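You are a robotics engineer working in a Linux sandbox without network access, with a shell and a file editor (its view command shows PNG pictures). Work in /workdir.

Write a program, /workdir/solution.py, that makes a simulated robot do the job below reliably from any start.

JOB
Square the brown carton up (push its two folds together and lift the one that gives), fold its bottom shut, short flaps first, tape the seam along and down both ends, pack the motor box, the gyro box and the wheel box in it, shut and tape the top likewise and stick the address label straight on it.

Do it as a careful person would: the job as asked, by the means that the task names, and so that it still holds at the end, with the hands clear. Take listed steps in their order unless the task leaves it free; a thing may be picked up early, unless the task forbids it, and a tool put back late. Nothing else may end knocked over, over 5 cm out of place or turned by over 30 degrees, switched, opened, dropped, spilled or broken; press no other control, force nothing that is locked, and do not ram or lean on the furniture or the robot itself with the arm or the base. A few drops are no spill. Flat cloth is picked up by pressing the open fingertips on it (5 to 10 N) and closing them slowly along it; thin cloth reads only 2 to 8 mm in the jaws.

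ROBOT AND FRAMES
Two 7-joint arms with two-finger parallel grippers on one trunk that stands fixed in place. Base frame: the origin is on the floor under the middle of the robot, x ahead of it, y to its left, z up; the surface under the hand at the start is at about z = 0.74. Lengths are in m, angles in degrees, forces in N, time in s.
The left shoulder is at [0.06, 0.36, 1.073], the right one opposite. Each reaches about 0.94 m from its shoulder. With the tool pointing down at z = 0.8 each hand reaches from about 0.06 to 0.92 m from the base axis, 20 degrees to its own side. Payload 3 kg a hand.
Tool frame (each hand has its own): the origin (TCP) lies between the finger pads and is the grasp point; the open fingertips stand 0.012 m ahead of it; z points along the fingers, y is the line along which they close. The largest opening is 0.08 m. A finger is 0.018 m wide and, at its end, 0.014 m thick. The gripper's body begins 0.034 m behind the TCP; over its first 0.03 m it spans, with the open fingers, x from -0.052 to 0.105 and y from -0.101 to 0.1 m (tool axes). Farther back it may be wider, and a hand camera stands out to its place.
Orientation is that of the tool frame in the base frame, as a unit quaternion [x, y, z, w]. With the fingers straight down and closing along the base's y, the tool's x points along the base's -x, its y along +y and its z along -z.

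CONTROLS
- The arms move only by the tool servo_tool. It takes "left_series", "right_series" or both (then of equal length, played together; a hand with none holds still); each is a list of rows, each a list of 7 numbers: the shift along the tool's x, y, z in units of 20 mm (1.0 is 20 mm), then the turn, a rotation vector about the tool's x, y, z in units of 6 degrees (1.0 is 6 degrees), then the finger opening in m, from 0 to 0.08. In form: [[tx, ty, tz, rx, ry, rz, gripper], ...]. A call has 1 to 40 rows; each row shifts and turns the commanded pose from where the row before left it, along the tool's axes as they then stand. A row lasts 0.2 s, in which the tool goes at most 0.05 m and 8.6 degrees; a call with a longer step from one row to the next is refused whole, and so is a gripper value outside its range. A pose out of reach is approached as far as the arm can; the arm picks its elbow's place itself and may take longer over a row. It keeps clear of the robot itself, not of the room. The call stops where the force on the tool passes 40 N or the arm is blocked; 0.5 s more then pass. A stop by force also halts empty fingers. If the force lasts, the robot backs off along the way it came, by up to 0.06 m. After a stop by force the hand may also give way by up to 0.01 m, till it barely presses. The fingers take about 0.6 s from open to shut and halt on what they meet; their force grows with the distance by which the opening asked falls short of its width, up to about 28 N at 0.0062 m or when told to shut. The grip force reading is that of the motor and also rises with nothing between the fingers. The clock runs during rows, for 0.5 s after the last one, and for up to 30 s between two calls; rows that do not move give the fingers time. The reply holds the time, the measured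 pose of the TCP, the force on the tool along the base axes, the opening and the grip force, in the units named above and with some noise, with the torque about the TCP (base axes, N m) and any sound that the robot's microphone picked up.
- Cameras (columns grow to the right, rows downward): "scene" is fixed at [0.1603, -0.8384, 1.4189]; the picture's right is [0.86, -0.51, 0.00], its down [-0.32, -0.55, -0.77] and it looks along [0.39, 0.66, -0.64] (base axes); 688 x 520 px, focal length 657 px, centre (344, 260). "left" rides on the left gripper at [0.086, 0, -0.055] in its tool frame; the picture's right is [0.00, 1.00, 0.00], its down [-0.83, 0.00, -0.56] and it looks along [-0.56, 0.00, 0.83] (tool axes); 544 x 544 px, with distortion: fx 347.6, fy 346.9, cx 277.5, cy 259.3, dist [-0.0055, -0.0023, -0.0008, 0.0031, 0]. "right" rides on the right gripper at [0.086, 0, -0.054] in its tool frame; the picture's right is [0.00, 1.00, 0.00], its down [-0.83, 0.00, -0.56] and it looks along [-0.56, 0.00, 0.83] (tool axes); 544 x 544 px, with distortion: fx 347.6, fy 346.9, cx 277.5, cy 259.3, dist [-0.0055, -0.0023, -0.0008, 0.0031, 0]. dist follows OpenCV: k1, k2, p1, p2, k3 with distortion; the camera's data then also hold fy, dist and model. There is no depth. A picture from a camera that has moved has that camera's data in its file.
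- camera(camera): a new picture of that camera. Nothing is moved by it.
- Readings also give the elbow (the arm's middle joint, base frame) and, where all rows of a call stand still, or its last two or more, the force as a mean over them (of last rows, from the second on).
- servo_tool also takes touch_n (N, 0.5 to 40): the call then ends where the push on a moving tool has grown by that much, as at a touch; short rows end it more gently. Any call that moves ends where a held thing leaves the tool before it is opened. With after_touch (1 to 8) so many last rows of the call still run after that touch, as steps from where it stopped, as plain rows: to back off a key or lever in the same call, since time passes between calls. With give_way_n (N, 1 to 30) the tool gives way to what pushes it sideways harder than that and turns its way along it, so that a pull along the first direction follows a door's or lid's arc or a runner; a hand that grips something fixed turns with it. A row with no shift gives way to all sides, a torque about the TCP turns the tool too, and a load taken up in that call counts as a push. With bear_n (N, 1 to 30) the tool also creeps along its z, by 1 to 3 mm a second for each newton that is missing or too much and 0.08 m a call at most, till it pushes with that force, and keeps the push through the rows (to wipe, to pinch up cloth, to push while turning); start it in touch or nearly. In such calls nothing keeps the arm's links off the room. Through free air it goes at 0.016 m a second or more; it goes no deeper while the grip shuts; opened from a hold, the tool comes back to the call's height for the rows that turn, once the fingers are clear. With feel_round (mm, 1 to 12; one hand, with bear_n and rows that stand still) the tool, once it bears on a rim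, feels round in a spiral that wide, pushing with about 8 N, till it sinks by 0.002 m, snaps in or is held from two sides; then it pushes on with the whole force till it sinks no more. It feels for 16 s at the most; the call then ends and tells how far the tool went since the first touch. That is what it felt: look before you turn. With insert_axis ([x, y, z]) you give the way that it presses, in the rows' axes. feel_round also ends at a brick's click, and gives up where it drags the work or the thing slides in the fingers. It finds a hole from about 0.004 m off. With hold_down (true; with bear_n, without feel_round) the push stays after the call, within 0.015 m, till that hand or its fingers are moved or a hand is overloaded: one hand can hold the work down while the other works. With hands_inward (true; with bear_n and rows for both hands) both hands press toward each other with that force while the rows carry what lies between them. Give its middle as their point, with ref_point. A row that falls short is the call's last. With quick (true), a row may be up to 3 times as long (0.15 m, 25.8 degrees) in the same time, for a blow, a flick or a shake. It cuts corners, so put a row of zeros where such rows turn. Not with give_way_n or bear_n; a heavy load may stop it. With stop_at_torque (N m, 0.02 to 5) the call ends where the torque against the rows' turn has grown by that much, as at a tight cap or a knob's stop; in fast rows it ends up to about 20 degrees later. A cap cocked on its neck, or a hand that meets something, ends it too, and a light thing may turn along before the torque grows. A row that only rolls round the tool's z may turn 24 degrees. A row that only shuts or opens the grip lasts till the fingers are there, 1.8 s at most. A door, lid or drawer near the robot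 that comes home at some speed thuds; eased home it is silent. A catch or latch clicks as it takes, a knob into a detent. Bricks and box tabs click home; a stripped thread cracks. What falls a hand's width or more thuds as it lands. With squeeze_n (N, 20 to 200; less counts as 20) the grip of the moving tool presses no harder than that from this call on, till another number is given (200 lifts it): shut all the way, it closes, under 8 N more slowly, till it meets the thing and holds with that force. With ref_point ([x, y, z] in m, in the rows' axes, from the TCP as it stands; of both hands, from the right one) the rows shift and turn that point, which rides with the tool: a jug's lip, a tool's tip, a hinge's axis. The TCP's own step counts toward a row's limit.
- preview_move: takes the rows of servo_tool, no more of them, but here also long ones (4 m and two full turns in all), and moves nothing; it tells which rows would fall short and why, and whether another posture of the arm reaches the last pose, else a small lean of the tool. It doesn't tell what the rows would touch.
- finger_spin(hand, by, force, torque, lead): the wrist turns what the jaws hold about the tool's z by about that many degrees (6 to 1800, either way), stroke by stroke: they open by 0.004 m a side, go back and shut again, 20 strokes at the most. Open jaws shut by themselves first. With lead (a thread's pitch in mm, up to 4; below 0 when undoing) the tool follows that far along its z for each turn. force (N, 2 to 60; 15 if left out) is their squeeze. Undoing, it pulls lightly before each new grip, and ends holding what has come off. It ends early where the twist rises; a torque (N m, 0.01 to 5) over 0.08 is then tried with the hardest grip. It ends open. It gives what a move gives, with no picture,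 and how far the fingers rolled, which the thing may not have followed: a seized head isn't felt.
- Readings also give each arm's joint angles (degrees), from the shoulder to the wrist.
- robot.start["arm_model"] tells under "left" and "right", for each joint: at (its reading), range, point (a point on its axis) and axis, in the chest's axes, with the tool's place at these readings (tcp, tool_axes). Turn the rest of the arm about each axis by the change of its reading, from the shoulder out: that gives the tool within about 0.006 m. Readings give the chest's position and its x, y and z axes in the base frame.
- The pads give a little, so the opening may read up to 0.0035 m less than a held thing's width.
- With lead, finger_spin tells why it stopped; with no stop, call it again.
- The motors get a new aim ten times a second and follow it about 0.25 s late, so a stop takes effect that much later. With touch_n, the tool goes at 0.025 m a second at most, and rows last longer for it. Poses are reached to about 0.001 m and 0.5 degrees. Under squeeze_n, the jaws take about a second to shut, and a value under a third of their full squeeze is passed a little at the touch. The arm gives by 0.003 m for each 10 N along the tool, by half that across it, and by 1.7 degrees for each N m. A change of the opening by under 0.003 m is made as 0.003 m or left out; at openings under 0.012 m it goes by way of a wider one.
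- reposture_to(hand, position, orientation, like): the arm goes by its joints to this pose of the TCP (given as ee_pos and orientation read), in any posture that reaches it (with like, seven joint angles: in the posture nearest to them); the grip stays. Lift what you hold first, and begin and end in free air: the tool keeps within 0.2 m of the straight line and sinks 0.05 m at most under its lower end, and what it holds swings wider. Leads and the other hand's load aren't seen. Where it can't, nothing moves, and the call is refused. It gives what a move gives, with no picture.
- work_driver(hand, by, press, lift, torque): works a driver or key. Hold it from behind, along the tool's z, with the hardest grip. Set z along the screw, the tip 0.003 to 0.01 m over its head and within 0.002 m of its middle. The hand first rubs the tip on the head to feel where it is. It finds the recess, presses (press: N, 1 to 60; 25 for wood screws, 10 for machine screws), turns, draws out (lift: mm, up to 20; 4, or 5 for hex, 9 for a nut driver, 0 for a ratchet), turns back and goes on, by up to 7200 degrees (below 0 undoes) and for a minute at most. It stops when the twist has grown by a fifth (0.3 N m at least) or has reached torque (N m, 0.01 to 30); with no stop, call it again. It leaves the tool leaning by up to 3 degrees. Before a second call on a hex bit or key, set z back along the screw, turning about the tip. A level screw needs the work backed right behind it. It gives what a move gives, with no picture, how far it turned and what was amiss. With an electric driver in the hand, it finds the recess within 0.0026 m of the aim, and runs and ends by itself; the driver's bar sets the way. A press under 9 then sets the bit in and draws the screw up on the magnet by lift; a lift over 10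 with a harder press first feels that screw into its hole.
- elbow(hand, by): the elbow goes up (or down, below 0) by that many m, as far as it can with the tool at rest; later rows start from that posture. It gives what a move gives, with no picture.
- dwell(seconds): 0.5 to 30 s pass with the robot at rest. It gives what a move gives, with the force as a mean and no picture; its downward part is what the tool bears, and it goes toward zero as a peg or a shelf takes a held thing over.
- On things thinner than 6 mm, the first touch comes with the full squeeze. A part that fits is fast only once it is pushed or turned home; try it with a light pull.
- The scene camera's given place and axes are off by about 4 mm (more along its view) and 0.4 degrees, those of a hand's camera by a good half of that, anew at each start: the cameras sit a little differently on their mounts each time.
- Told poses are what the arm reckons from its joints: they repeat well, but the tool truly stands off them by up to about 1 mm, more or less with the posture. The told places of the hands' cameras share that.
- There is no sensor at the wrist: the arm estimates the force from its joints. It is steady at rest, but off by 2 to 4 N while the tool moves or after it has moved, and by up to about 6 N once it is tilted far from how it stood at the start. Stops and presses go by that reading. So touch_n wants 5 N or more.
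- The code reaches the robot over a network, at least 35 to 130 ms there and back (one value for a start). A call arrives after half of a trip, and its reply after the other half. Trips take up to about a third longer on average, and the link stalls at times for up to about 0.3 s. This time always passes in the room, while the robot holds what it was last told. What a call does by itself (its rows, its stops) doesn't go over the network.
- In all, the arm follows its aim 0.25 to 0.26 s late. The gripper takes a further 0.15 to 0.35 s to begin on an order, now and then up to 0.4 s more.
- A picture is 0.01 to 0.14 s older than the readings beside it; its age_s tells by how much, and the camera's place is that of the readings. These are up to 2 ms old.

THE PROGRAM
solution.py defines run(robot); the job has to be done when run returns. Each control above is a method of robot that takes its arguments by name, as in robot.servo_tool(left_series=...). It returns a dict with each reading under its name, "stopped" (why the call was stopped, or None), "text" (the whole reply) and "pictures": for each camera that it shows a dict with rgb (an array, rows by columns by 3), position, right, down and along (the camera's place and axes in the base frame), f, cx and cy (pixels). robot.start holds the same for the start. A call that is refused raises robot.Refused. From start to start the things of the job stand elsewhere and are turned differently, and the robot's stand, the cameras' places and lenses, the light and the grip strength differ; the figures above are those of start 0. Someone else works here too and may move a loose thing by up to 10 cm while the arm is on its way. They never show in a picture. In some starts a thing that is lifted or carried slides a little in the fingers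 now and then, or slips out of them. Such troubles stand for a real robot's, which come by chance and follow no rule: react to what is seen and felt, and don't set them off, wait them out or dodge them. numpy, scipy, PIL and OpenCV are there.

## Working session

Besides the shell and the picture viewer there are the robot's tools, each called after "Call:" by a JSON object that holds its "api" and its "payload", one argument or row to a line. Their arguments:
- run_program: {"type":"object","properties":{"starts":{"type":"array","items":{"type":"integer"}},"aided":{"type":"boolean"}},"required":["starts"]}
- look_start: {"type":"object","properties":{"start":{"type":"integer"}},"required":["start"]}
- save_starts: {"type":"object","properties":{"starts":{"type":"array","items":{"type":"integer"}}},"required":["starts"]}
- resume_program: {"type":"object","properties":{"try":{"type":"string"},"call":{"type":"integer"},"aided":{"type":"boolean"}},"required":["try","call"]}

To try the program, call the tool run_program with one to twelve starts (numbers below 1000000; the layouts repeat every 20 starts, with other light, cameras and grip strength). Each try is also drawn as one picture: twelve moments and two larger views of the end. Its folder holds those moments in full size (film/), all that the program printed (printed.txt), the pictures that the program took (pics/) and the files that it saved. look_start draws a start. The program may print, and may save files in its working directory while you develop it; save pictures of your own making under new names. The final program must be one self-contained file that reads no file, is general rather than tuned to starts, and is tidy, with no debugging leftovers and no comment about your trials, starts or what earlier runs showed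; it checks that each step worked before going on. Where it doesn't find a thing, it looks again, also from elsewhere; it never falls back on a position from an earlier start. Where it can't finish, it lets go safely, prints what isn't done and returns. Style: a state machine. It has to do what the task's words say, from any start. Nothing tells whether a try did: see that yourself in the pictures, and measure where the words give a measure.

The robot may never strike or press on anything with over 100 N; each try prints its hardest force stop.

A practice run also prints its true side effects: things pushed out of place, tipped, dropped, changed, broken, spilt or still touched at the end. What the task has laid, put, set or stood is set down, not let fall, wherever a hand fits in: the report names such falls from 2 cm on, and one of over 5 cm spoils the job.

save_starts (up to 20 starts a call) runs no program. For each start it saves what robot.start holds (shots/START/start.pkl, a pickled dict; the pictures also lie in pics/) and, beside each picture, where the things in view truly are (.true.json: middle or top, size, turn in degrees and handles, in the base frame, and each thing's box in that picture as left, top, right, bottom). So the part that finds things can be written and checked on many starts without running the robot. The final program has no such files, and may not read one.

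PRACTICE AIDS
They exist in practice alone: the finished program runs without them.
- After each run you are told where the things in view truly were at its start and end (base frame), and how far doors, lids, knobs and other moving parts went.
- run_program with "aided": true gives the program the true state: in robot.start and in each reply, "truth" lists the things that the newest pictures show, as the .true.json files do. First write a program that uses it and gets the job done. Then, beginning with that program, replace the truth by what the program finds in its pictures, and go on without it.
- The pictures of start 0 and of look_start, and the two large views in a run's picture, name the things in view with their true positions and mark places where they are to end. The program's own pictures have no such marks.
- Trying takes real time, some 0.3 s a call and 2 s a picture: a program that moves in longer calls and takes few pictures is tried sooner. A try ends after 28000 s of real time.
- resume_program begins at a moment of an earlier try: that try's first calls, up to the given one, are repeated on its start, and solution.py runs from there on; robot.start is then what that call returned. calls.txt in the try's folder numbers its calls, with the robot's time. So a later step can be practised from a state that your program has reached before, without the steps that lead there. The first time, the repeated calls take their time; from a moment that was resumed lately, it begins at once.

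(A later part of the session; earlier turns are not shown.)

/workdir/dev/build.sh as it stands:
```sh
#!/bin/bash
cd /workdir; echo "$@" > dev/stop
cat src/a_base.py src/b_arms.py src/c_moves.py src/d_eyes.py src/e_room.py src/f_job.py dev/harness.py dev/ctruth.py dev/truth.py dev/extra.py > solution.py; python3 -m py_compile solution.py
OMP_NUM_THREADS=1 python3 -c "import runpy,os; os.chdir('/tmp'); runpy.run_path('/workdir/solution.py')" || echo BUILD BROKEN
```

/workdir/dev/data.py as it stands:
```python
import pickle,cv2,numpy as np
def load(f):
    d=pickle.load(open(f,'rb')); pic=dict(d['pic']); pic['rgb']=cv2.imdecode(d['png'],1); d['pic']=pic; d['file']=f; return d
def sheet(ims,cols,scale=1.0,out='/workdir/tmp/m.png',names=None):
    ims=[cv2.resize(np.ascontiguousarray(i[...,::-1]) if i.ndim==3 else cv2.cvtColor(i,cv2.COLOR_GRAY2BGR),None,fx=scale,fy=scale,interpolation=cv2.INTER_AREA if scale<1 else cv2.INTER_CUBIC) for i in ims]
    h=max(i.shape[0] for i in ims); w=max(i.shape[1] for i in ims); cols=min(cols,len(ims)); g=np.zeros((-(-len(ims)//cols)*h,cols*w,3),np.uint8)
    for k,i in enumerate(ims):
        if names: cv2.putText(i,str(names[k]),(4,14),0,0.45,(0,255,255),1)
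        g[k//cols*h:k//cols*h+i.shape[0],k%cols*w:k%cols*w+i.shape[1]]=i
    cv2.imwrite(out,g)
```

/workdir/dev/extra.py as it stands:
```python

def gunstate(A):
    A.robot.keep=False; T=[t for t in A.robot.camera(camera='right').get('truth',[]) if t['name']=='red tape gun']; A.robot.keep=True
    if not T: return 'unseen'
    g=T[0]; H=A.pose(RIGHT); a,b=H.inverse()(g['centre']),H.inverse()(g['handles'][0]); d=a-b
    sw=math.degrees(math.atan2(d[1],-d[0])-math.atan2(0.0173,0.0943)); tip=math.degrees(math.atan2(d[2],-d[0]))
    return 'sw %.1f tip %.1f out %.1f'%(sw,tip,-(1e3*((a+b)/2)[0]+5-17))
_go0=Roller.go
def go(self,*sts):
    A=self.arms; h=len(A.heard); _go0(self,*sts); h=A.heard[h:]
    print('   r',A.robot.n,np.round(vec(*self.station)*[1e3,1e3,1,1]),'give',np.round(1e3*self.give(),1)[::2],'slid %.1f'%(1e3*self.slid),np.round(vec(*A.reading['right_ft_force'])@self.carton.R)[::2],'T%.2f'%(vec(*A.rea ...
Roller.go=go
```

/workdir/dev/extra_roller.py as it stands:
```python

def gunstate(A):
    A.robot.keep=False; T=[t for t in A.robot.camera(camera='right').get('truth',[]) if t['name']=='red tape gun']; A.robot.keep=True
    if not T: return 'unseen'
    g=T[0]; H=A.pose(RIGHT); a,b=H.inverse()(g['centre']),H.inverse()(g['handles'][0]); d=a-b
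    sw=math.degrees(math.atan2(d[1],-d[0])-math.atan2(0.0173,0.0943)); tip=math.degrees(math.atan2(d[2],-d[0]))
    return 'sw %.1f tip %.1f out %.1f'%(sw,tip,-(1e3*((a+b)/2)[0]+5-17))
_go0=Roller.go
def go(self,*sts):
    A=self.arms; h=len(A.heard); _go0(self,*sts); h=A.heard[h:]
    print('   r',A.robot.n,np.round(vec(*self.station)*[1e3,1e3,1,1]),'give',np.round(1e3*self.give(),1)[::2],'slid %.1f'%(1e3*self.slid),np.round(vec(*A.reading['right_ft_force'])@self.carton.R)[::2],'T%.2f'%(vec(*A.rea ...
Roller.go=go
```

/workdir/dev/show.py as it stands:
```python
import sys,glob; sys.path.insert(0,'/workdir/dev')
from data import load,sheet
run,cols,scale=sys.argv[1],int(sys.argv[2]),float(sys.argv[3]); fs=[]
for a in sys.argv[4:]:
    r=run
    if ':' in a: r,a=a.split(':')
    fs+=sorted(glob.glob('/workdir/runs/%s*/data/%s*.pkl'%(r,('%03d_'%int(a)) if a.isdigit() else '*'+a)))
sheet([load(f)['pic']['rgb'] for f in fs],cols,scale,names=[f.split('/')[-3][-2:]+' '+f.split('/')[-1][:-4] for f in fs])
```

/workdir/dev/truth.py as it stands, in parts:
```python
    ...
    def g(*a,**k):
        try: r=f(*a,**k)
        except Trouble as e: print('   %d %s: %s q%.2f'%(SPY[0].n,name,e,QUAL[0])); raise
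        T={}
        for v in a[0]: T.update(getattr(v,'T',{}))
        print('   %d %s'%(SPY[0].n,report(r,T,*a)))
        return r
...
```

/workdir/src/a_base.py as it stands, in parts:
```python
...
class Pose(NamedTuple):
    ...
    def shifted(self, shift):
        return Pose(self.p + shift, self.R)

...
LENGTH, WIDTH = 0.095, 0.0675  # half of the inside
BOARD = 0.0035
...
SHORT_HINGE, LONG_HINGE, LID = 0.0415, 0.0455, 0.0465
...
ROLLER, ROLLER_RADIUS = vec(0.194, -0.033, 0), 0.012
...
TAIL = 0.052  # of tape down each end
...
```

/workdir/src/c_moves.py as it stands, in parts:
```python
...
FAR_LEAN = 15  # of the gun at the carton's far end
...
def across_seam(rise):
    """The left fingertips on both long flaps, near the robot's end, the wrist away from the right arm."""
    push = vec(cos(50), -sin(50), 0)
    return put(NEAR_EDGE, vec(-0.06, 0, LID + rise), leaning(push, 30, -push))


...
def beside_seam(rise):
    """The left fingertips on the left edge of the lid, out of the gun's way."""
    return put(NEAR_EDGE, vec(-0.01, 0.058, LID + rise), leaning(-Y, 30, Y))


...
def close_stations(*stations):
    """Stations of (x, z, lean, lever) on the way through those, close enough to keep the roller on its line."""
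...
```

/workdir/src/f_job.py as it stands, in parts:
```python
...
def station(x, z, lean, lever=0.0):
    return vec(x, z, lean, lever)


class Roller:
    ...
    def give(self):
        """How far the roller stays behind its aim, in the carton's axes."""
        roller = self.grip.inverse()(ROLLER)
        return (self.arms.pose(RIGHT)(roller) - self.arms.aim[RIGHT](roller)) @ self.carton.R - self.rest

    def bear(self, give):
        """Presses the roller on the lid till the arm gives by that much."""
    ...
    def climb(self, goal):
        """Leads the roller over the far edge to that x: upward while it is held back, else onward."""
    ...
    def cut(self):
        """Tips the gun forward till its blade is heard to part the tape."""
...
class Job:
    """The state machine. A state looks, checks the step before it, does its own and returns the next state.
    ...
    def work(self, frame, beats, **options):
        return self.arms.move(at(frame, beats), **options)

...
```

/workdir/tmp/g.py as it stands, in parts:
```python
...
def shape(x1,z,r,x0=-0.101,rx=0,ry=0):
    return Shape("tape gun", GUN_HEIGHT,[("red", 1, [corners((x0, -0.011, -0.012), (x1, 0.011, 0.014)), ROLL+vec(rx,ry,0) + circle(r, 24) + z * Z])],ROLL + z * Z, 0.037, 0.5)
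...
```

```bash
cd /workdir; cat runs/096_start59/log.txt | cut -c1-160
```

```text
resumed /workdir/runs/088_start59/ck_179_tape.pkl
   r 185 [126.  -5.  15.   0.] give [-0.5 -1.6] slid 0.0 [ 3. -4.] T0.02 22.0 sw -0.3 tip 0.7 out -0.7  
   r 187 [110.  -5.  15.   3.] give [ 4.8 -1.6] slid 0.0 [ 8. -3.] T-0.52 22.3 sw 1.5 tip 0.6 out -0.7  
   r 189 [110.  34.  15.  10.] give [ 5.2 -2.5] slid 0.0 [ 8. -5.] T-0.53 24.8 sw 8.2 tip 0.3 out 0.1 1 
   r 191 [106.  60.  15.   0.] give [-0.1  0.1] slid 4.0 [ 4. -4.] T0.09 22.0 sw 0.5 tip 0.6 out 3.0  
   r 193 [102.  60.  15.   0.] give [-0.2 -0.2] slid 4.0 [ 4. -4.] T0.13 22.0 sw 0.5 tip 0.6 out 2.7  
   r 195 [98. 60. 15.  0.] give [-0.7  0.2] slid 4.0 [ 4. -4.] T0.10 22.0 sw -0.1 tip 0.8 out 2.6  
   r 197 [94. 60. 15.  0.] give [-0.9 -0. ] slid 4.0 [ 4. -4.] T0.09 22.0 sw 0.5 tip 0.6 out 2.8  
   r 199 [90. 60. 15.  0.] give [-0.6  0.1] slid 4.0 [ 4. -4.] T0.08 22.0 sw 0.5 tip 0.6 out 3.0  
   r 201 [86. 53. 15.  0.] give [-2.6  4. ] slid 4.0 [5. 4.] T0.54 22.0 sw 0.1 tip 0.9 out 2.3 1 
   r 203 [24. 53. 15.  0.] give [-3.4  3.6] slid 4.0 [4. 3.] T0.67 22.1 sw -0.6 tip 0.5 out 2.8 2 
   r 208 [-87.  52. -46.   0.] give [1.5 3. ] slid 4.0 [3. 3.] T-0.31 22.3 sw 1.4 tip -0.4 out 2.5 3 
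   r 210 [-88.  52. -46.   0.] give [2.3 4.4] slid 1.8 [2. 4.] T-0.36 22.3 sw 1.7 tip -0.4 out 2.3  
   r 212 [-112.   48.  -55.   -1.] give [-1.4 -0.7] slid 1.8 [ 4. -3.] T0.29 22.0 sw -0.1 tip -0.2 out 2.6  
   r 214 [-110.   38.  -55.   -5.] give [-3.9  0.3] slid 1.8 [-6.  5.] T0.41 22.0 sw 0.0 tip -0.2 out 2.2  
   r 216 [-110.   -1.  -55.  -12.] give [-4.1 -2.7] slid 1.8 [-0. -4.] T0.80 23.6 sw -4.8 tip -1.3 out 4.5 1 
   r 218 [-110.   -5.  -47.   -3.] give [-0.   0.7] slid 1.8 [ 3. -4.] T0.34 23.6 sw -5.2 tip -1.3 out 4.2  
   r 220 [-110.   -7.  -43.   -3.] give [-0.1  0.1] slid 1.8 [ 3. -4.] T0.30 23.6 sw -5.1 tip -1.2 out 4.1  
   r 222 [-110.   -9.  -39.   -3.] give [-0.  -0.2] slid 1.8 [ 3. -4.] T0.37 23.6 sw -5.1 tip -1.5 out 4.0  
   r 224 [-110.  -10.  -35.   -3.] give [ 0.1 -0.5] slid 1.8 [ 3. -4.] T0.19 23.6 sw -4.9 tip -1.4 out 3.4  
   r 226 [-110.  -12.  -31.   -3.] give [-0.5  0.2] slid 1.8 [ 2. -3.] T0.41 23.6 sw -5.1 tip -1.2 out 4.2  
   r 228 [-110.  -13.  -27.   -3.] give [-3.8  0.2] slid 1.8 [-5.  2.] T0.56 23.6 sw -4.7 tip -1.7 out 3.8  
   roller skew 5 slid 1.8 gap 23.6
   SOUND 230 ['snap']
   r 230 [-95. 126.   0.   0.] give [ 0.4 -0.6] slid 1.8 [ 4. -4.] T0.03 22.0 sw -0.3 tip -0.9 out 3.9  snap
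tape: the tape was not cut
  235 t=440  l[0.489 -0.080 0.914] F[4 2 17] g78.7 j4=131| r[0.557 -0.297 1.156] F[2 4 -5] g22.0 j4=114|  bbf=90.2 fbf=90.4 lbf=92.4 lw=87.2 rbf=91.1 | C [0.499
      l [  0  25  44 131   7   6 -45] elbow [0.25 0.3  1.33]
      r [-48  14  32 114  66 110  52] elbow [ 0.19 -0.43  1.36]
end 235 439.6 not done: ['tape the bottom', 'pack the motor box', 'pack the gyro box', 'pack the wheel box', 'fold the top shut', 'tape the top', 'stick the lab
```

```bash
cd /workdir; ls runs/096_start59/pics | tail -8; python3 dev/show.py 096_start59 3 0.8 233 234 235; cat runs/089_start56/log.txt | cut -c1-140 | head -40
```

```text
271_right.json
271_right.png
274_scene.json
274_scene.png
275_left.json
275_left.png
276_right.json
276_right.png
resumed /workdir/runs/088_start56/ck_176_tape.pkl
   in hand red [-0.  -0.9  1.3] 1.4 q0.82 
   r 182 [124. -11.  15.] give [-0.4  0.3 -1.5] off 0.0 0.0 [ 1.  2. -5.] 21.8 sw -0.3 tip -0.0 slid 0.9  
   r 184 [104.  -5.  15.] give [ 5.8 -0.6 -1.3] off 0.0 0.0 [ 5.  2. -4.] 21.8 sw -0.5 tip -0.2 slid 1.0  
   r 186 [104.  16.  15.] give [ 5.3 -0.7 -1.1] off 0.0 0.0 [ 3.  2. -5.] 21.8 sw 0.3 tip 0.2 slid 0.8 1 
   r 188 [104.  60.  15.] give [ 0.6 -0.7  0.6] off 0.0 0.0 [ 1.  2. -3.] 21.8 sw -0.3 tip -0.0 slid 1.2 1 
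   r 190 [100.  60.  15.] give [ 0.5 -0.1  0.4] off 0.0 0.0 [ 0.  1. -3.] 21.8 sw -0.3 tip -0.0 slid 1.4  
   r 192 [96. 60. 15.] give [ 0.7 -0.1  0.9] off 0.0 0.0 [ 1.  1. -4.] 21.8 sw -0.3 tip -0.0 slid 0.3  
   r 194 [92. 60. 15.] give [ 0.7 -0.3  0.5] off 0.0 0.0 [-1.  2. -4.] 21.8 sw 0.3 tip -0.2 slid 0.8  
   r 196 [88. 60. 15.] give [ 0.8 -0.6  0.6] off 0.0 0.0 [ 2.  0. -2.] 21.8 sw 0.3 tip -0.2 slid 1.2  
   r 198 [86. 53. 15.] give [-0.7  0.3  4.3] off 0.0 0.0 [0. 1. 4.] 21.8 sw 0.3 tip -0.1 slid 1.0 1 
   r 200 [24. 53. 15.] give [-1.5  0.1  4.2] off 0.0 0.0 [2. 1. 6.] 21.8 sw -0.2 tip -0.6 slid 0.9 2 
   r 205 [-87.  52. -46.] give [ 4.4 -0.6  5.7] off 0.0 0.0 [1. 1. 4.] 21.8 sw 0.7 tip -0.2 slid 1.8 4 
   r 207 [-88.  52. -46.] give [ 4.4 -0.7  4.9] off 0.0 1.6 [3. 1. 2.] 21.8 sw 0.4 tip -0.0 slid 1.6  
   r 209 [-105.   34.  -55.] give [-2.8 -0.4 -1.2] off 0.0 1.6 [-4.  2. -3.] 21.8 sw -0.2 tip -0.1 slid 2.0  
   r 211 [-105.   33.  -55.] give [-3.7 -0.3 -2.8] off 2.2 1.6 [-3.  2. -3.] 21.8 sw -0.2 tip -0.2 slid 2.0 1 
   r 213 [-105.   32.  -55.] give [-4.6 -0.3 -2.7] off 3.4 1.6 [-5.  2. -3.] 21.8 sw -0.4 tip -0.0 slid 2.1  
   r 215 [-105.   -1.  -55.] give [-4.1 -0.3 -2.4] off 3.4 1.6 [-5.  3. -3.] 22.1 sw -1.1 tip 0.0 slid 1.9 1 
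   r 217 [-105.   -5.  -47.] give [-4.3  0.3 -1.5] off 3.4 1.6 [-5.  2. -3.] 22.1 sw -0.9 tip -0.4 slid 1.5  
   SOUND 219 ['snap']
   r 219 [-105.   -7.  -43.] give [-4.6  0.1 -1.4] off 3.4 1.6 [-6.  1. -4.] 22.1 sw -1.0 tip 0.0 slid 1.8  snap
   roller skew 3 shift 3.4 slid 1.6 gap 22.1
   r 221 [-95. 126.   0.] give [ 0.8 -0.5  0.7] off 3.4 1.6 [ 0.  1. -4.] 21.8 sw -0.3 tip 0.1 slid 1.2  
== put_gun_back call 224 t=430
end 224 430.3 not done: ['tape the bottom', 'pack the motor box', 'pack the gyro box', 'pack the wheel box', 'fold the top shut', 'tape the Traceback (most recent call last):
  File "/workdir/dev/show.py", line 8, in <module>
    sheet([load(f)['pic']['rgb'] for f in fs],cols,scale,names=[f.split('/')[-3][-2:]+' '+f.split('/')[-1][:-4] for f in fs])
    ~~~~~^^^^^^^^^^^^^^^^^^^^^^^^^^^^^^^^^^^^^^^^^^^^^^^^^^^^^^^^^^^^^^^^^^^^^^^^^^^^^^^^^^^^^^^^^^^^^^^^^^^^^^^^^^^^^^^^^^^^
  File "/workdir/dev/data.py", line 6, in sheet
    h=max(i.shape[0] for i in ims); w=max(i.shape[1] for i in ims); cols=min(cols,len(ims)); g=np.zeros((-(-len(ims)//cols)*h,cols*w,3),np.uint8)
ValueError: max() iterable argument is empty
```

View /workdir/tmp/m.png

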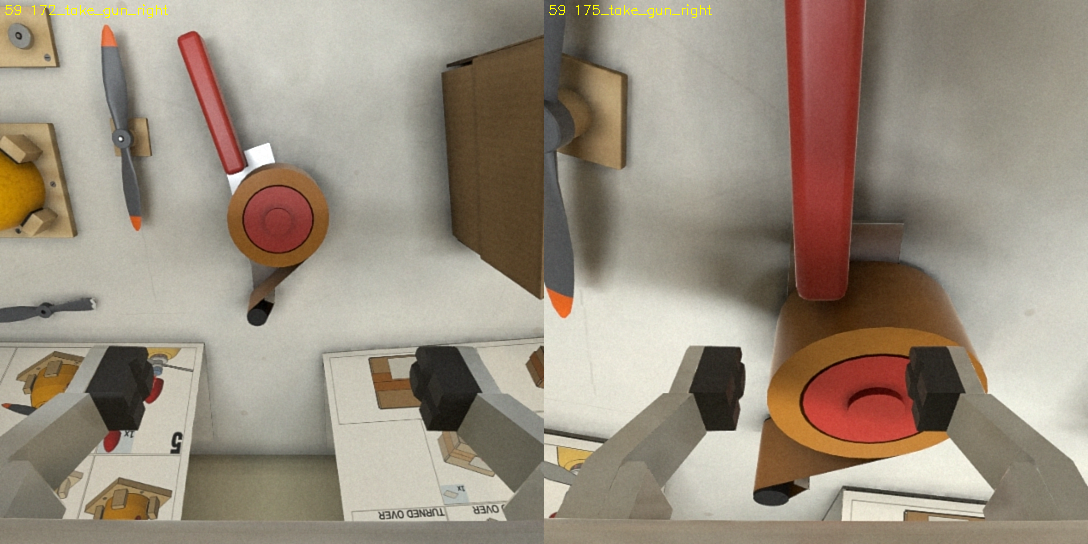

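```bash
cd /workdir; cat > dev/pics.py <<'EOF'
import sys,glob,cv2,numpy as np
run,cols,scale=sys.argv[1],int(sys.argv[2]),float(sys.argv[3]); fs=[]
for a in sys.argv[4:]:
    fs+=sorted(glob.glob('/workdir/runs/%s/pics/%s*.png'%(run,a)) or glob.glob('/workdir/runs/%s/%s*.png'%(run,a)))
ims=[cv2.resize(cv2.imread(f),None,fx=scale,fy=scale,interpolation=cv2.INTER_AREA) for f in fs]
h=max(i.shape[0] for i in ims); w=max(i.shape[1] for i in ims); cols=min(cols,len(ims)); g=np.zeros((-(-len(ims)//cols)*h,cols*w,3),np.uint8)
for k,(i,f) in enumerate(zip(ims,fs)):
    cv2.putText(i,f.split('/')[-1][:-4],(4,14),0,0.45,(0,255,255),1); g[k//cols*h:k//cols*h+i.shape[0],k%cols*w:k%cols*w+i.shape[1]]=i
cv2.imwrite('/workdir/tmp/m.png',g)
EOF
python3 dev/pics.py 096_start59 2 1 274 275; ls runs/096_start59/pics | grep png | tail -32 | tr '\n' ' '
```

```text
222_right.png 224_right.png 227_right.png 229_right.png 231_right.png 233_right.png 235_right.png 237_right.png 239_right.png 241_right.png 243_right.png 249_right.png 251_right.png 253_right.png 255_right.png 257_right.png 259_right.png 261_right.png 263_right.png 265_right.png 267_right.png 269_right.png 271_right.png 274_scene.png 275_left.png 276_right.png 
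```

View /workdir/tmp/m.png

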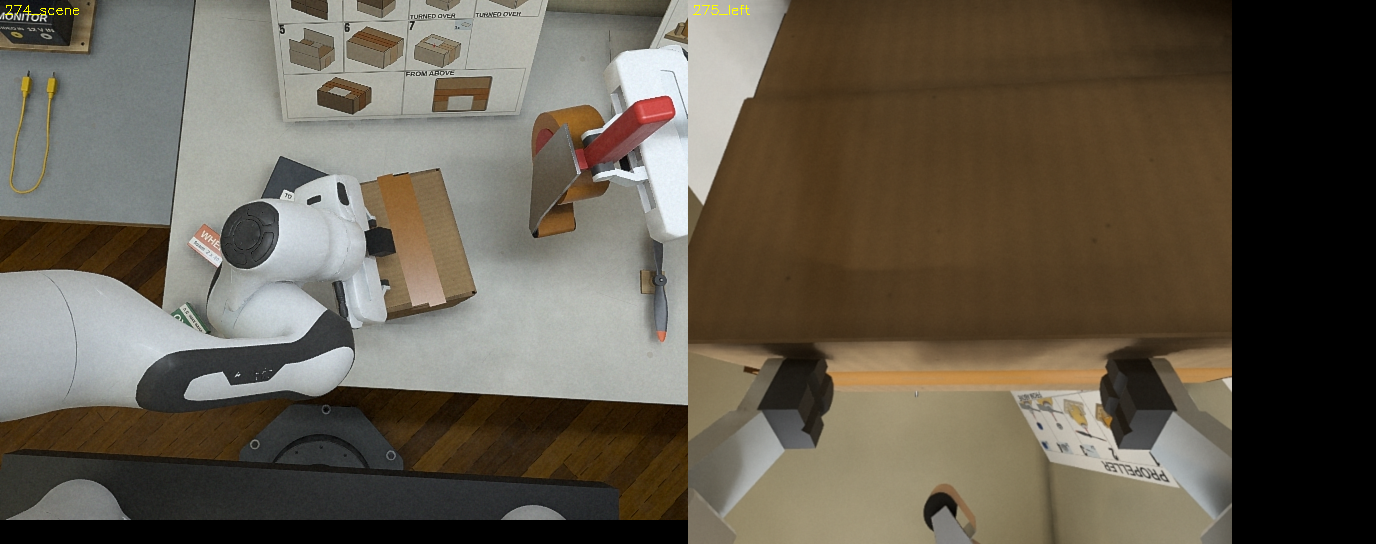

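```bash
cd /workdir; cp dev/extra_roller.py dev/extra.py; cat >> dev/extra.py <<'EOF'
def roll_tape_on(self, roller):
    carton, end, top = self.carton, LENGTH + BOARD, LID
    x=end+ROLLER_RADIUS
    roller.go((end + 0.028, top - TAIL-0.006, FAR_LEAN)); roller.rest = roller.give()
    roller.go((x, top - TAIL-0.006, FAR_LEAN,10))
    for i in range(1,12): roller.go((x, top - TAIL-0.006+0.005*i, FAR_LEAN,10+0.7*i))
    roller.slid+=0.007
    roller.go((x, top, FAR_LEAN, 3), (end + 0.007, top + 0.013, FAR_LEAN))
    roller.climb(end - 0.009)
    roller.go((end - 0.013, top + 0.0065, FAR_LEAN))
    roller.bear(0.0042)
    for i in range(1,7): roller.go((end - 0.013-0.0103*i, top + 0.0065, FAR_LEAN))
    self.work(carton, [{LEFT: across_seam(0.05)}], step=0.015)
    way = [across_seam(0.05).shifted(0.1 * Y), beside_seam(0.04).shifted(0.04 * Y), beside_seam(0.01)]
    self.work(carton, [{LEFT: pose} for pose in way], opening=0.08)
    self.work(carton, [{LEFT: beside_seam(-0.009)}], step=0.005)
    for s in close_stations(roller.station,*[station(*s) for s in ((-0.03, top + 0.007, -10), (-end + 0.025, top + 0.0055, -38), (-end + 0.012, top + 0.0055, -46))])[1::2]: roller.go(s)
    roller.bear(0.0046)
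    roller.go((-end + 0.002, top + 0.0055, -50), (-end - 0.007, top + 0.009, -55), (-end - 0.013, top + 0.002, -55),(-end - 0.011, top - 0.006, -55))
    for i in range(9): roller.go((-end-0.008, top - 0.011-0.005*i, -55,-1.5*i))
    roller.cut()
Job.roll_tape_on=roll_tape_on
EOF
dev/build.sh turn_over
```

```text
(no output)
```

Call:
{"api": "resume_program", "payload": {
  "try": "088_start59",
  "call": 179,
  "aided": true
}}

```text
start 59: the program ran to its end; ended at 512 s after 143 calls; force stops 0; side effects: none; picture: runs/097_start59/film.png
truly, at the start (base frame, m): motor box middle [0.37, 0.043, 0.758], turned 42.0 degrees; brown carton inside top [0.478, -0.194, 0.811], turned -22.0 degrees; gyro box middle [0.385, 0.213, 0.753], turned 41.0 degrees; wheel box middle [0.511, 0.178, 0.755], turned -134.0 degrees; address label middle [0.553, 0.053, 0.815], turned -109.0 degrees; brown carton back bottom flap middle [0.588, -0.283, 0.75], turned to 0.0 degrees (shut 90.0, open 0.0); red tape gun middle [0.548, -0.417, 0.769], turned 18.0 degrees; brown carton back wall middle [0.618, -0.21, 0.75], turned to 178.0 degrees (shut 90.0, open 0.0); brown carton front bottom flap middle [0.463, -0.232, 0.742], turned to 0.0 degrees (shut 90.0, open 0.0); brown carton back top flap middle [0.648, -0.136, 0.75], turned to 0.0 degrees (shut 90.0, open 0.0); brown carton left bottom flap middle [0.439, -0.218, 0.748], turned to 0.0 degrees (shut 90.0, open 0.0); brown carton left wall middle [0.467, -0.148, 0.748], turned to 2.0 degrees (shut 90.0, open 0.0); label feeder middle [0.589, 0.04, 0.777], turned -109.0 degrees; brown carton front top flap middle [0.523, -0.085, 0.742], turned to 0.0 degrees (shut 90.0, open 0.0); brown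 carton left top flap middle [0.496, -0.078, 0.748], turned to 0.0 degrees (shut 90.0, open 0.0); carton leaflet middle [0.866, -0.115, 0.873], turned -85.0 degrees
truly, at the end (base frame, m): brown carton middle [0.497, -0.068, 0.853], turned -165.0 degrees; motor box middle [0.429, 0.1, 0.758], turned 27.0 degrees; brown carton inside top [0.515, -0.135, 0.892], turned -165.0 degrees; gyro box middle [0.385, 0.213, 0.753], turned 41.0 degrees; wheel box middle [0.511, 0.178, 0.755], turned -124.0 degrees; address label middle [0.553, 0.053, 0.815], turned -109.0 degrees; brown carton right bottom flap middle [0.452, -0.153, 0.893], turned to 91.0 degrees (shut 90.0, open 0.0); brown carton left bottom flap middle [0.572, -0.118, 0.892], turned to 92.4 degrees (shut 90.0, open 0.0); brown carton back bottom flap middle [0.518, -0.17, 0.898], turned to 90.1 degrees (shut 90.0, open 0.0); brown carton front bottom flap middle [0.506, -0.101, 0.897], turned to 90.4 degrees (shut 90.0, open 0.0); brown carton right wall middle [0.418, -0.161, 0.853], turned to 87.2 degrees (shut 90.0, open 0.0); brown carton left wall middle [0.605, -0.111, 0.853], turned to 87.2 degrees (shut 90.0, open 0.0); brown carton back wall middle [0.527, -0.203, 0.853], turned to 92.8 degrees (shut 90.0, open 0.0); label feeder middle [0.589, 0.04, 0.777], turned -109.0 degrees; brown carton right top flap middle [0.418, -0.161, 0.778], turned to -0.0 degrees (shut 90.0, open 0.0); brown carton left top flap middle [0.606, -0.111, 0.778], turned to 0.0 degrees (shut 90.0, open 0.0)
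truly, parts that move: brown carton back bottom flap turns from 90 (shut) to 0 (open) degrees: 0 at the start, 0 to 90.4 on the way, 90.1 at the end; brown carton back wall turns from 90 (shut) to 0 (open) degrees: 178 at the start, 92.8 to 178 on the way, 92.8 at the end; brown carton front bottom flap turns from 90 (shut) to 0 (open) degrees: 0 at the start, 0 to 90.4 on the way, 90.4 at the end; brown carton back top flap turns from 90 (shut) to 0 (open) degrees: 0 at the start, 0 to 1.1 on the way, 1.1 at the end; brown carton left bottom flap turns from 90 (shut) to 0 (open) degrees: 0 at the start, 0 to 92.4 on the way, 92.4 at the end; brown carton left wall turns from 90 (shut) to 0 (open) degrees: 2 at the start, 2 to 87.2 on the way, 87.2 at the end; brown carton front top flap turns from 90 (shut) to 0 (open) degrees: 0 at the start, -0.4 to 1 on the way, 0.5 at the end; brown carton left top flap turns from 90 (shut) to 0 (open) degrees: 0 at the start, 0 to 0 on the way, 0 at the end
```

```bash
cd /workdir; cat runs/097_start59/log.txt | cut -c1-130 | head -90
```

```text
resumed /workdir/runs/088_start59/ck_179_tape.pkl
   r 185 [126. -11.  15.   0.] give [-0.3 -2.1] slid 0.0 [ 3. -3.] T-0.00 22.0 sw 0.2 tip 0.6 out -0.7  
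   r 187 [110. -11.  15.  10.] give [ 5.7 -1.4] slid 0.0 [ 8. -4.] T-0.71 24.7 sw 8.9 tip 0.5 out -0.1  
   r 189 [110.  -6.  15.  11.] give [ 4.9 -1.5] slid 0.0 [ 8. -4.] T-0.54 25.0 sw 9.7 tip 0.8 out -0.2  
   r 191 [110.  -1.  15.  11.] give [ 4.5 -2. ] slid 0.0 [ 8. -4.] T-0.70 25.4 sw 10.4 tip 0.4 out -0.0  
   r 193 [110.   4.  15.  12.] give [ 4.7 -1.6] slid 0.0 [ 8. -4.] T-0.75 25.6 sw 11.2 tip 0.8 out -0.0 1 
   r 195 [110.   9.  15.  13.] give [ 4.9 -1.9] slid 0.0 [ 9. -5.] T-0.72 25.9 sw 11.6 tip 0.4 out 0.3  
   r 197 [110.  14.  15.  14.] give [ 4.7 -2.4] slid 0.0 [ 8. -5.] T-0.72 26.1 sw 12.2 tip 0.2 out 0.1 1 
   r 199 [110.  19.  15.  14.] give [ 5.5 -3. ] slid 0.0 [ 9. -4.] T-0.72 26.3 sw 12.3 tip 0.8 out 0.4  
   r 201 [110.  24.  15.  15.] give [ 5.5 -2. ] slid 0.0 [ 9. -5.] T-0.92 26.6 sw 13.8 tip 0.4 out 0.4  
   r 203 [110.  29.  15.  16.] give [ 4.8 -2.3] slid 0.0 [ 9. -6.] T-0.88 27.0 sw 14.4 tip 0.7 out 0.8  
   r 205 [110.  34.  15.  16.] give [ 5.2 -2. ] slid 0.0 [ 9. -5.] T-0.86 27.4 sw 14.5 tip 0.9 out 0.5 1 
   r 207 [110.  39.  15.  17.] give [ 5.4 -2.5] slid 0.0 [ 9. -5.] T-0.74 27.5 sw 15.6 tip 0.1 out 0.8  
   r 209 [110.  44.  15.  18.] give [ 4.9 -2.1] slid 0.0 [10. -5.] T-0.82 28.1 sw 16.4 tip -0.1 out 0.9  
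   r 211 [106.  60.  15.   0.] give [0.1 0.4] slid 7.0 [ 4. -5.] T0.02 22.0 sw 0.2 tip 0.5 out 4.6 1 
   r 213 [102.  60.  15.   0.] give [ 0.1 -0.2] slid 7.0 [ 5. -5.] T0.03 22.0 sw 0.3 tip 0.5 out 4.7  
   r 215 [98. 60. 15.  0.] give [0.8 0.4] slid 7.0 [ 5. -5.] T0.16 22.0 sw 0.3 tip 0.5 out 5.1  
   r 217 [94. 60. 15.  0.] give [0.5 0.4] slid 7.0 [ 5. -5.] T0.01 22.0 sw -0.4 tip 0.7 out 4.7  
   r 219 [90. 60. 15.  0.] give [0.2 0.2] slid 7.0 [ 5. -5.] T0.03 22.0 sw -0.3 tip 0.7 out 4.9  
   r 221 [86. 53. 15.  0.] give [-1.1  3.9] slid 7.0 [5. 3.] T0.37 22.0 sw 0.3 tip 0.7 out 4.5  
   r 223 [75. 53. 15.  0.] give [-1.2  3.8] slid 7.0 [5. 2.] T0.76 22.0 sw 0.4 tip 0.6 out 4.9 1 
   r 225 [65. 53. 15.  0.] give [-1.8  3.5] slid 7.0 [5. 2.] T0.67 22.0 sw -0.1 tip 0.8 out 4.5 1 
   r 227 [55. 53. 15.  0.] give [-0.9  3.8] slid 7.0 [5. 3.] T0.63 22.0 sw 0.4 tip 0.7 out 5.0  
   r 229 [44. 53. 15.  0.] give [-1.3  3.6] slid 7.0 [5. 3.] T0.61 22.0 sw 0.4 tip 0.1 out 4.7 1 
   r 231 [34. 53. 15.  0.] give [-1.6  3.6] slid 7.0 [5. 4.] T0.52 22.0 sw -0.2 tip 0.8 out 4.8 1 
   r 233 [24. 53. 15.  0.] give [-1.1  3.4] slid 7.0 [5. 2.] T0.64 22.0 sw 0.2 tip 0.1 out 4.6  
   r 238 [12. 53.  9.  0.] give [-2.5  2.7] slid 7.0 [4. 4.] T0.52 22.1 sw -0.7 tip 0.1 out 4.8 1 
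   r 240 [-0. 53.  4.  0.] give [-1.3  3.1] slid 7.0 [4. 9.] T0.52 22.1 sw -1.0 tip 0.5 out 5.1 1 
   r 242 [-12.  53.  -2.   0.] give [-1.1  3.1] slid 7.0 [4. 6.] T0.23 22.1 sw -0.5 tip 0.3 out 4.9 1 
   r 244 [-24.  53.  -7.   0.] give [0.8 3.2] slid 7.0 [5. 9.] T0.01 22.0 sw -0.2 tip 0.1 out 4.9  
   r 246 [-34.  53. -13.   0.] give [0.9 3.2] slid 7.0 [4. 8.] T-0.16 22.0 sw 0.1 tip -0.3 out 4.4 1 
   r 248 [-43.  53. -18.   0.] give [2.7 3.8] slid 7.0 [4. 8.] T-0.44 22.0 sw 0.6 tip 0.1 out 4.8  
   r 250 [-52.  53. -24.   0.] give [3.1 4. ] slid 7.0 [5. 5.] T-0.51 22.0 sw 0.6 tip -0.3 out 4.9 1 
   r 252 [-60.  52. -30.   0.] give [3.3 3.8] slid 7.0 [3. 7.] T-0.44 22.1 sw 0.8 tip -0.2 out 4.3  
   r 254 [-69.  52. -35.   0.] give [3.9 4.1] slid 7.0 [4. 4.] T-0.49 22.1 sw 0.5 tip 0.6 out 4.5 1 
   r 256 [-78.  52. -41.   0.] give [2.8 4.1] slid 7.0 [3. 4.] T-0.45 22.1 sw 0.9 tip -0.1 out 4.5 1 
   r 258 [-87.  52. -46.   0.] give [2.4 3.9] slid 7.0 [5. 2.] T-0.52 22.1 sw 1.3 tip -0.5 out 4.4  
   r 260 [-110.   40.  -55.    0.] give [-0.3  0.2] slid 7.0 [ 3. -4.] T0.23 22.0 sw -0.2 tip 0.3 out 4.4  
   r 262 [-107.   36.  -55.   -0.] give [-0.7  0.1] slid 7.0 [ 3. -4.] T0.34 22.0 sw -0.8 tip -0.3 out 5.2  
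   r 264 [-107.   31.  -55.   -2.] give [-2.1 -1.3] slid 7.0 [ 0. -4.] T0.62 22.1 sw -0.5 tip -0.6 out 5.0  
   r 266 [-107.   26.  -55.   -3.] give [-2.4 -1.2] slid 7.0 [-0. -4.] T0.76 22.5 sw -1.9 tip -0.5 out 5.5  
   r 268 [-107.   21.  -55.   -4.] give [-2.4 -0.7] slid 7.0 [-1. -4.] T0.68 23.0 sw -3.5 tip -0.0 out 6.3  
   r 270 [-107.   16.  -55.   -6.] give [-2.  -1.2] slid 7.0 [-1. -3.] T0.88 23.6 sw -5.1 tip 0.4 out 6.1 1 
   r 272 [-107.   11.  -55.   -8.] give [-2.7 -1.1] slid 7.0 [-1. -3.] T0.85 24.1 sw -6.3 tip 0.6 out 6.8  
   r 274 [-107.    6.  -55.   -9.] give [-2.6 -2. ] slid 7.0 [-1. -4.] T0.85 24.7 sw -8.4 tip 0.8 out 7.1 1 
   r 276 [-107.    1.  -55.  -10.] give [-3.4 -2.2] slid 7.0 [-1. -4.] T0.92 25.0 sw -9.8 tip 0.5 out 8.1  
   r 278 [-107.   -4.  -55.  -12.] give [-3.2 -2.4] slid 7.0 [-0. -4.] T0.81 25.7 sw -10.7 tip 0.9 out 8.2  
   r 280 [-107.   -8.  -47.   -3.] give [0.4 1.6] slid 7.0 [ 3. -5.] T0.28 25.6 sw -10.8 tip 0.8 out 8.6  
   r 282 [-107.  -10.  -43.   -3.] give [0.2 1.1] slid 7.0 [ 4. -5.] T0.30 25.6 sw -10.6 tip 1.1 out 8.7  
   r 284 [-107.  -12.  -39.   -3.] give [-0.4  0.5] slid 7.0 [ 4. -5.] T0.26 25.4 sw -10.0 tip 1.2 out 9.1  
   r 286 [-107.  -13.  -35.   -3.] give [-0.9  1.3] slid 7.0 [ 1. -2.] T0.44 25.0 sw -9.1 tip 0.8 out 8.8  
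   r 288 [-107.  -15.  -31.   -3.] give [-5.3  1.5] slid 7.0 [-8.  6.] T0.84 25.0 sw -9.0 tip -0.7 out 8.9  
   r 290 [-107.  -16.  -27.   -3.] give [-5.3  3.8] slid 7.0 [-12.  14.] T0.71 25.9 sw -11.7 tip -1.5 out 7.9  
   roller skew 5 slid 7.0 gap 25.9
   SOUND 292 ['snap']
   r 292 [-95. 126.   0.   0.] give [-0.3  1.1] slid 7.0 [ 4. -5.] T0.08 22.0 sw 0.4 tip -1.5 out 7.5  snap
tape: the tape was not cut
  297 t=470  l[0.487 -0.081 0.913] F[-0 2 18] g79.7 j4=131| r[0.554 -0.298 1.162] F[2 5 -4] g22.0 j4=114|  bbf=90.2 fbf=90.4 lbf=9
      l [  0  25  44 131   6   6 -43] elbow [0.25 0.3  1.33]
      r [-45  12  29 114  67 112  52] elbow [ 0.19 -0.43  1.37]
== put_gun_back call 298 t=471
   gun in hand [-6. -0. 13.] [-11.   0. -16.]
   in hand red [ -5.1   0.  -22.4] 25.6 q0.88 
   STOP 303 stopped in row 4 (right hand): the held thing left the tool; the commanded pose is now the measured one
put_gun_back: a thing has slipped out of the fingers
  306 t=485  l[0.487 -0.081 0.914] F[-1 0 2] g79.6 j4=131| r[0.521 -0.444 0.817] F[0 1 -1] g0.0 j4=152|  bbf=90.1 fbf=90.4 lbf=92.
      l [  0  25  45 131   6   6 -44] elbow [0.25 0.3  1.33]
      r [-52  22  34 152 -12  -7 -29] elbow [ 0.21 -0.47  1.34]
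== put_gun_back call 307 t=486
== check_tape call 311 t=498
   316 carton at 0.512 -0.135 16 flaps 90 90 90 90 (92 91 90 90) err   0.3   0.9   1.1 sh 87.2 q0.94
   321 taped True
== turn_over call 322 t=512
end 322 511.6 not done: ['pack the motor box', 'pack the gyro box', 'pack the wheel box', 'fold the top shut', 'tape the top', 'st
```

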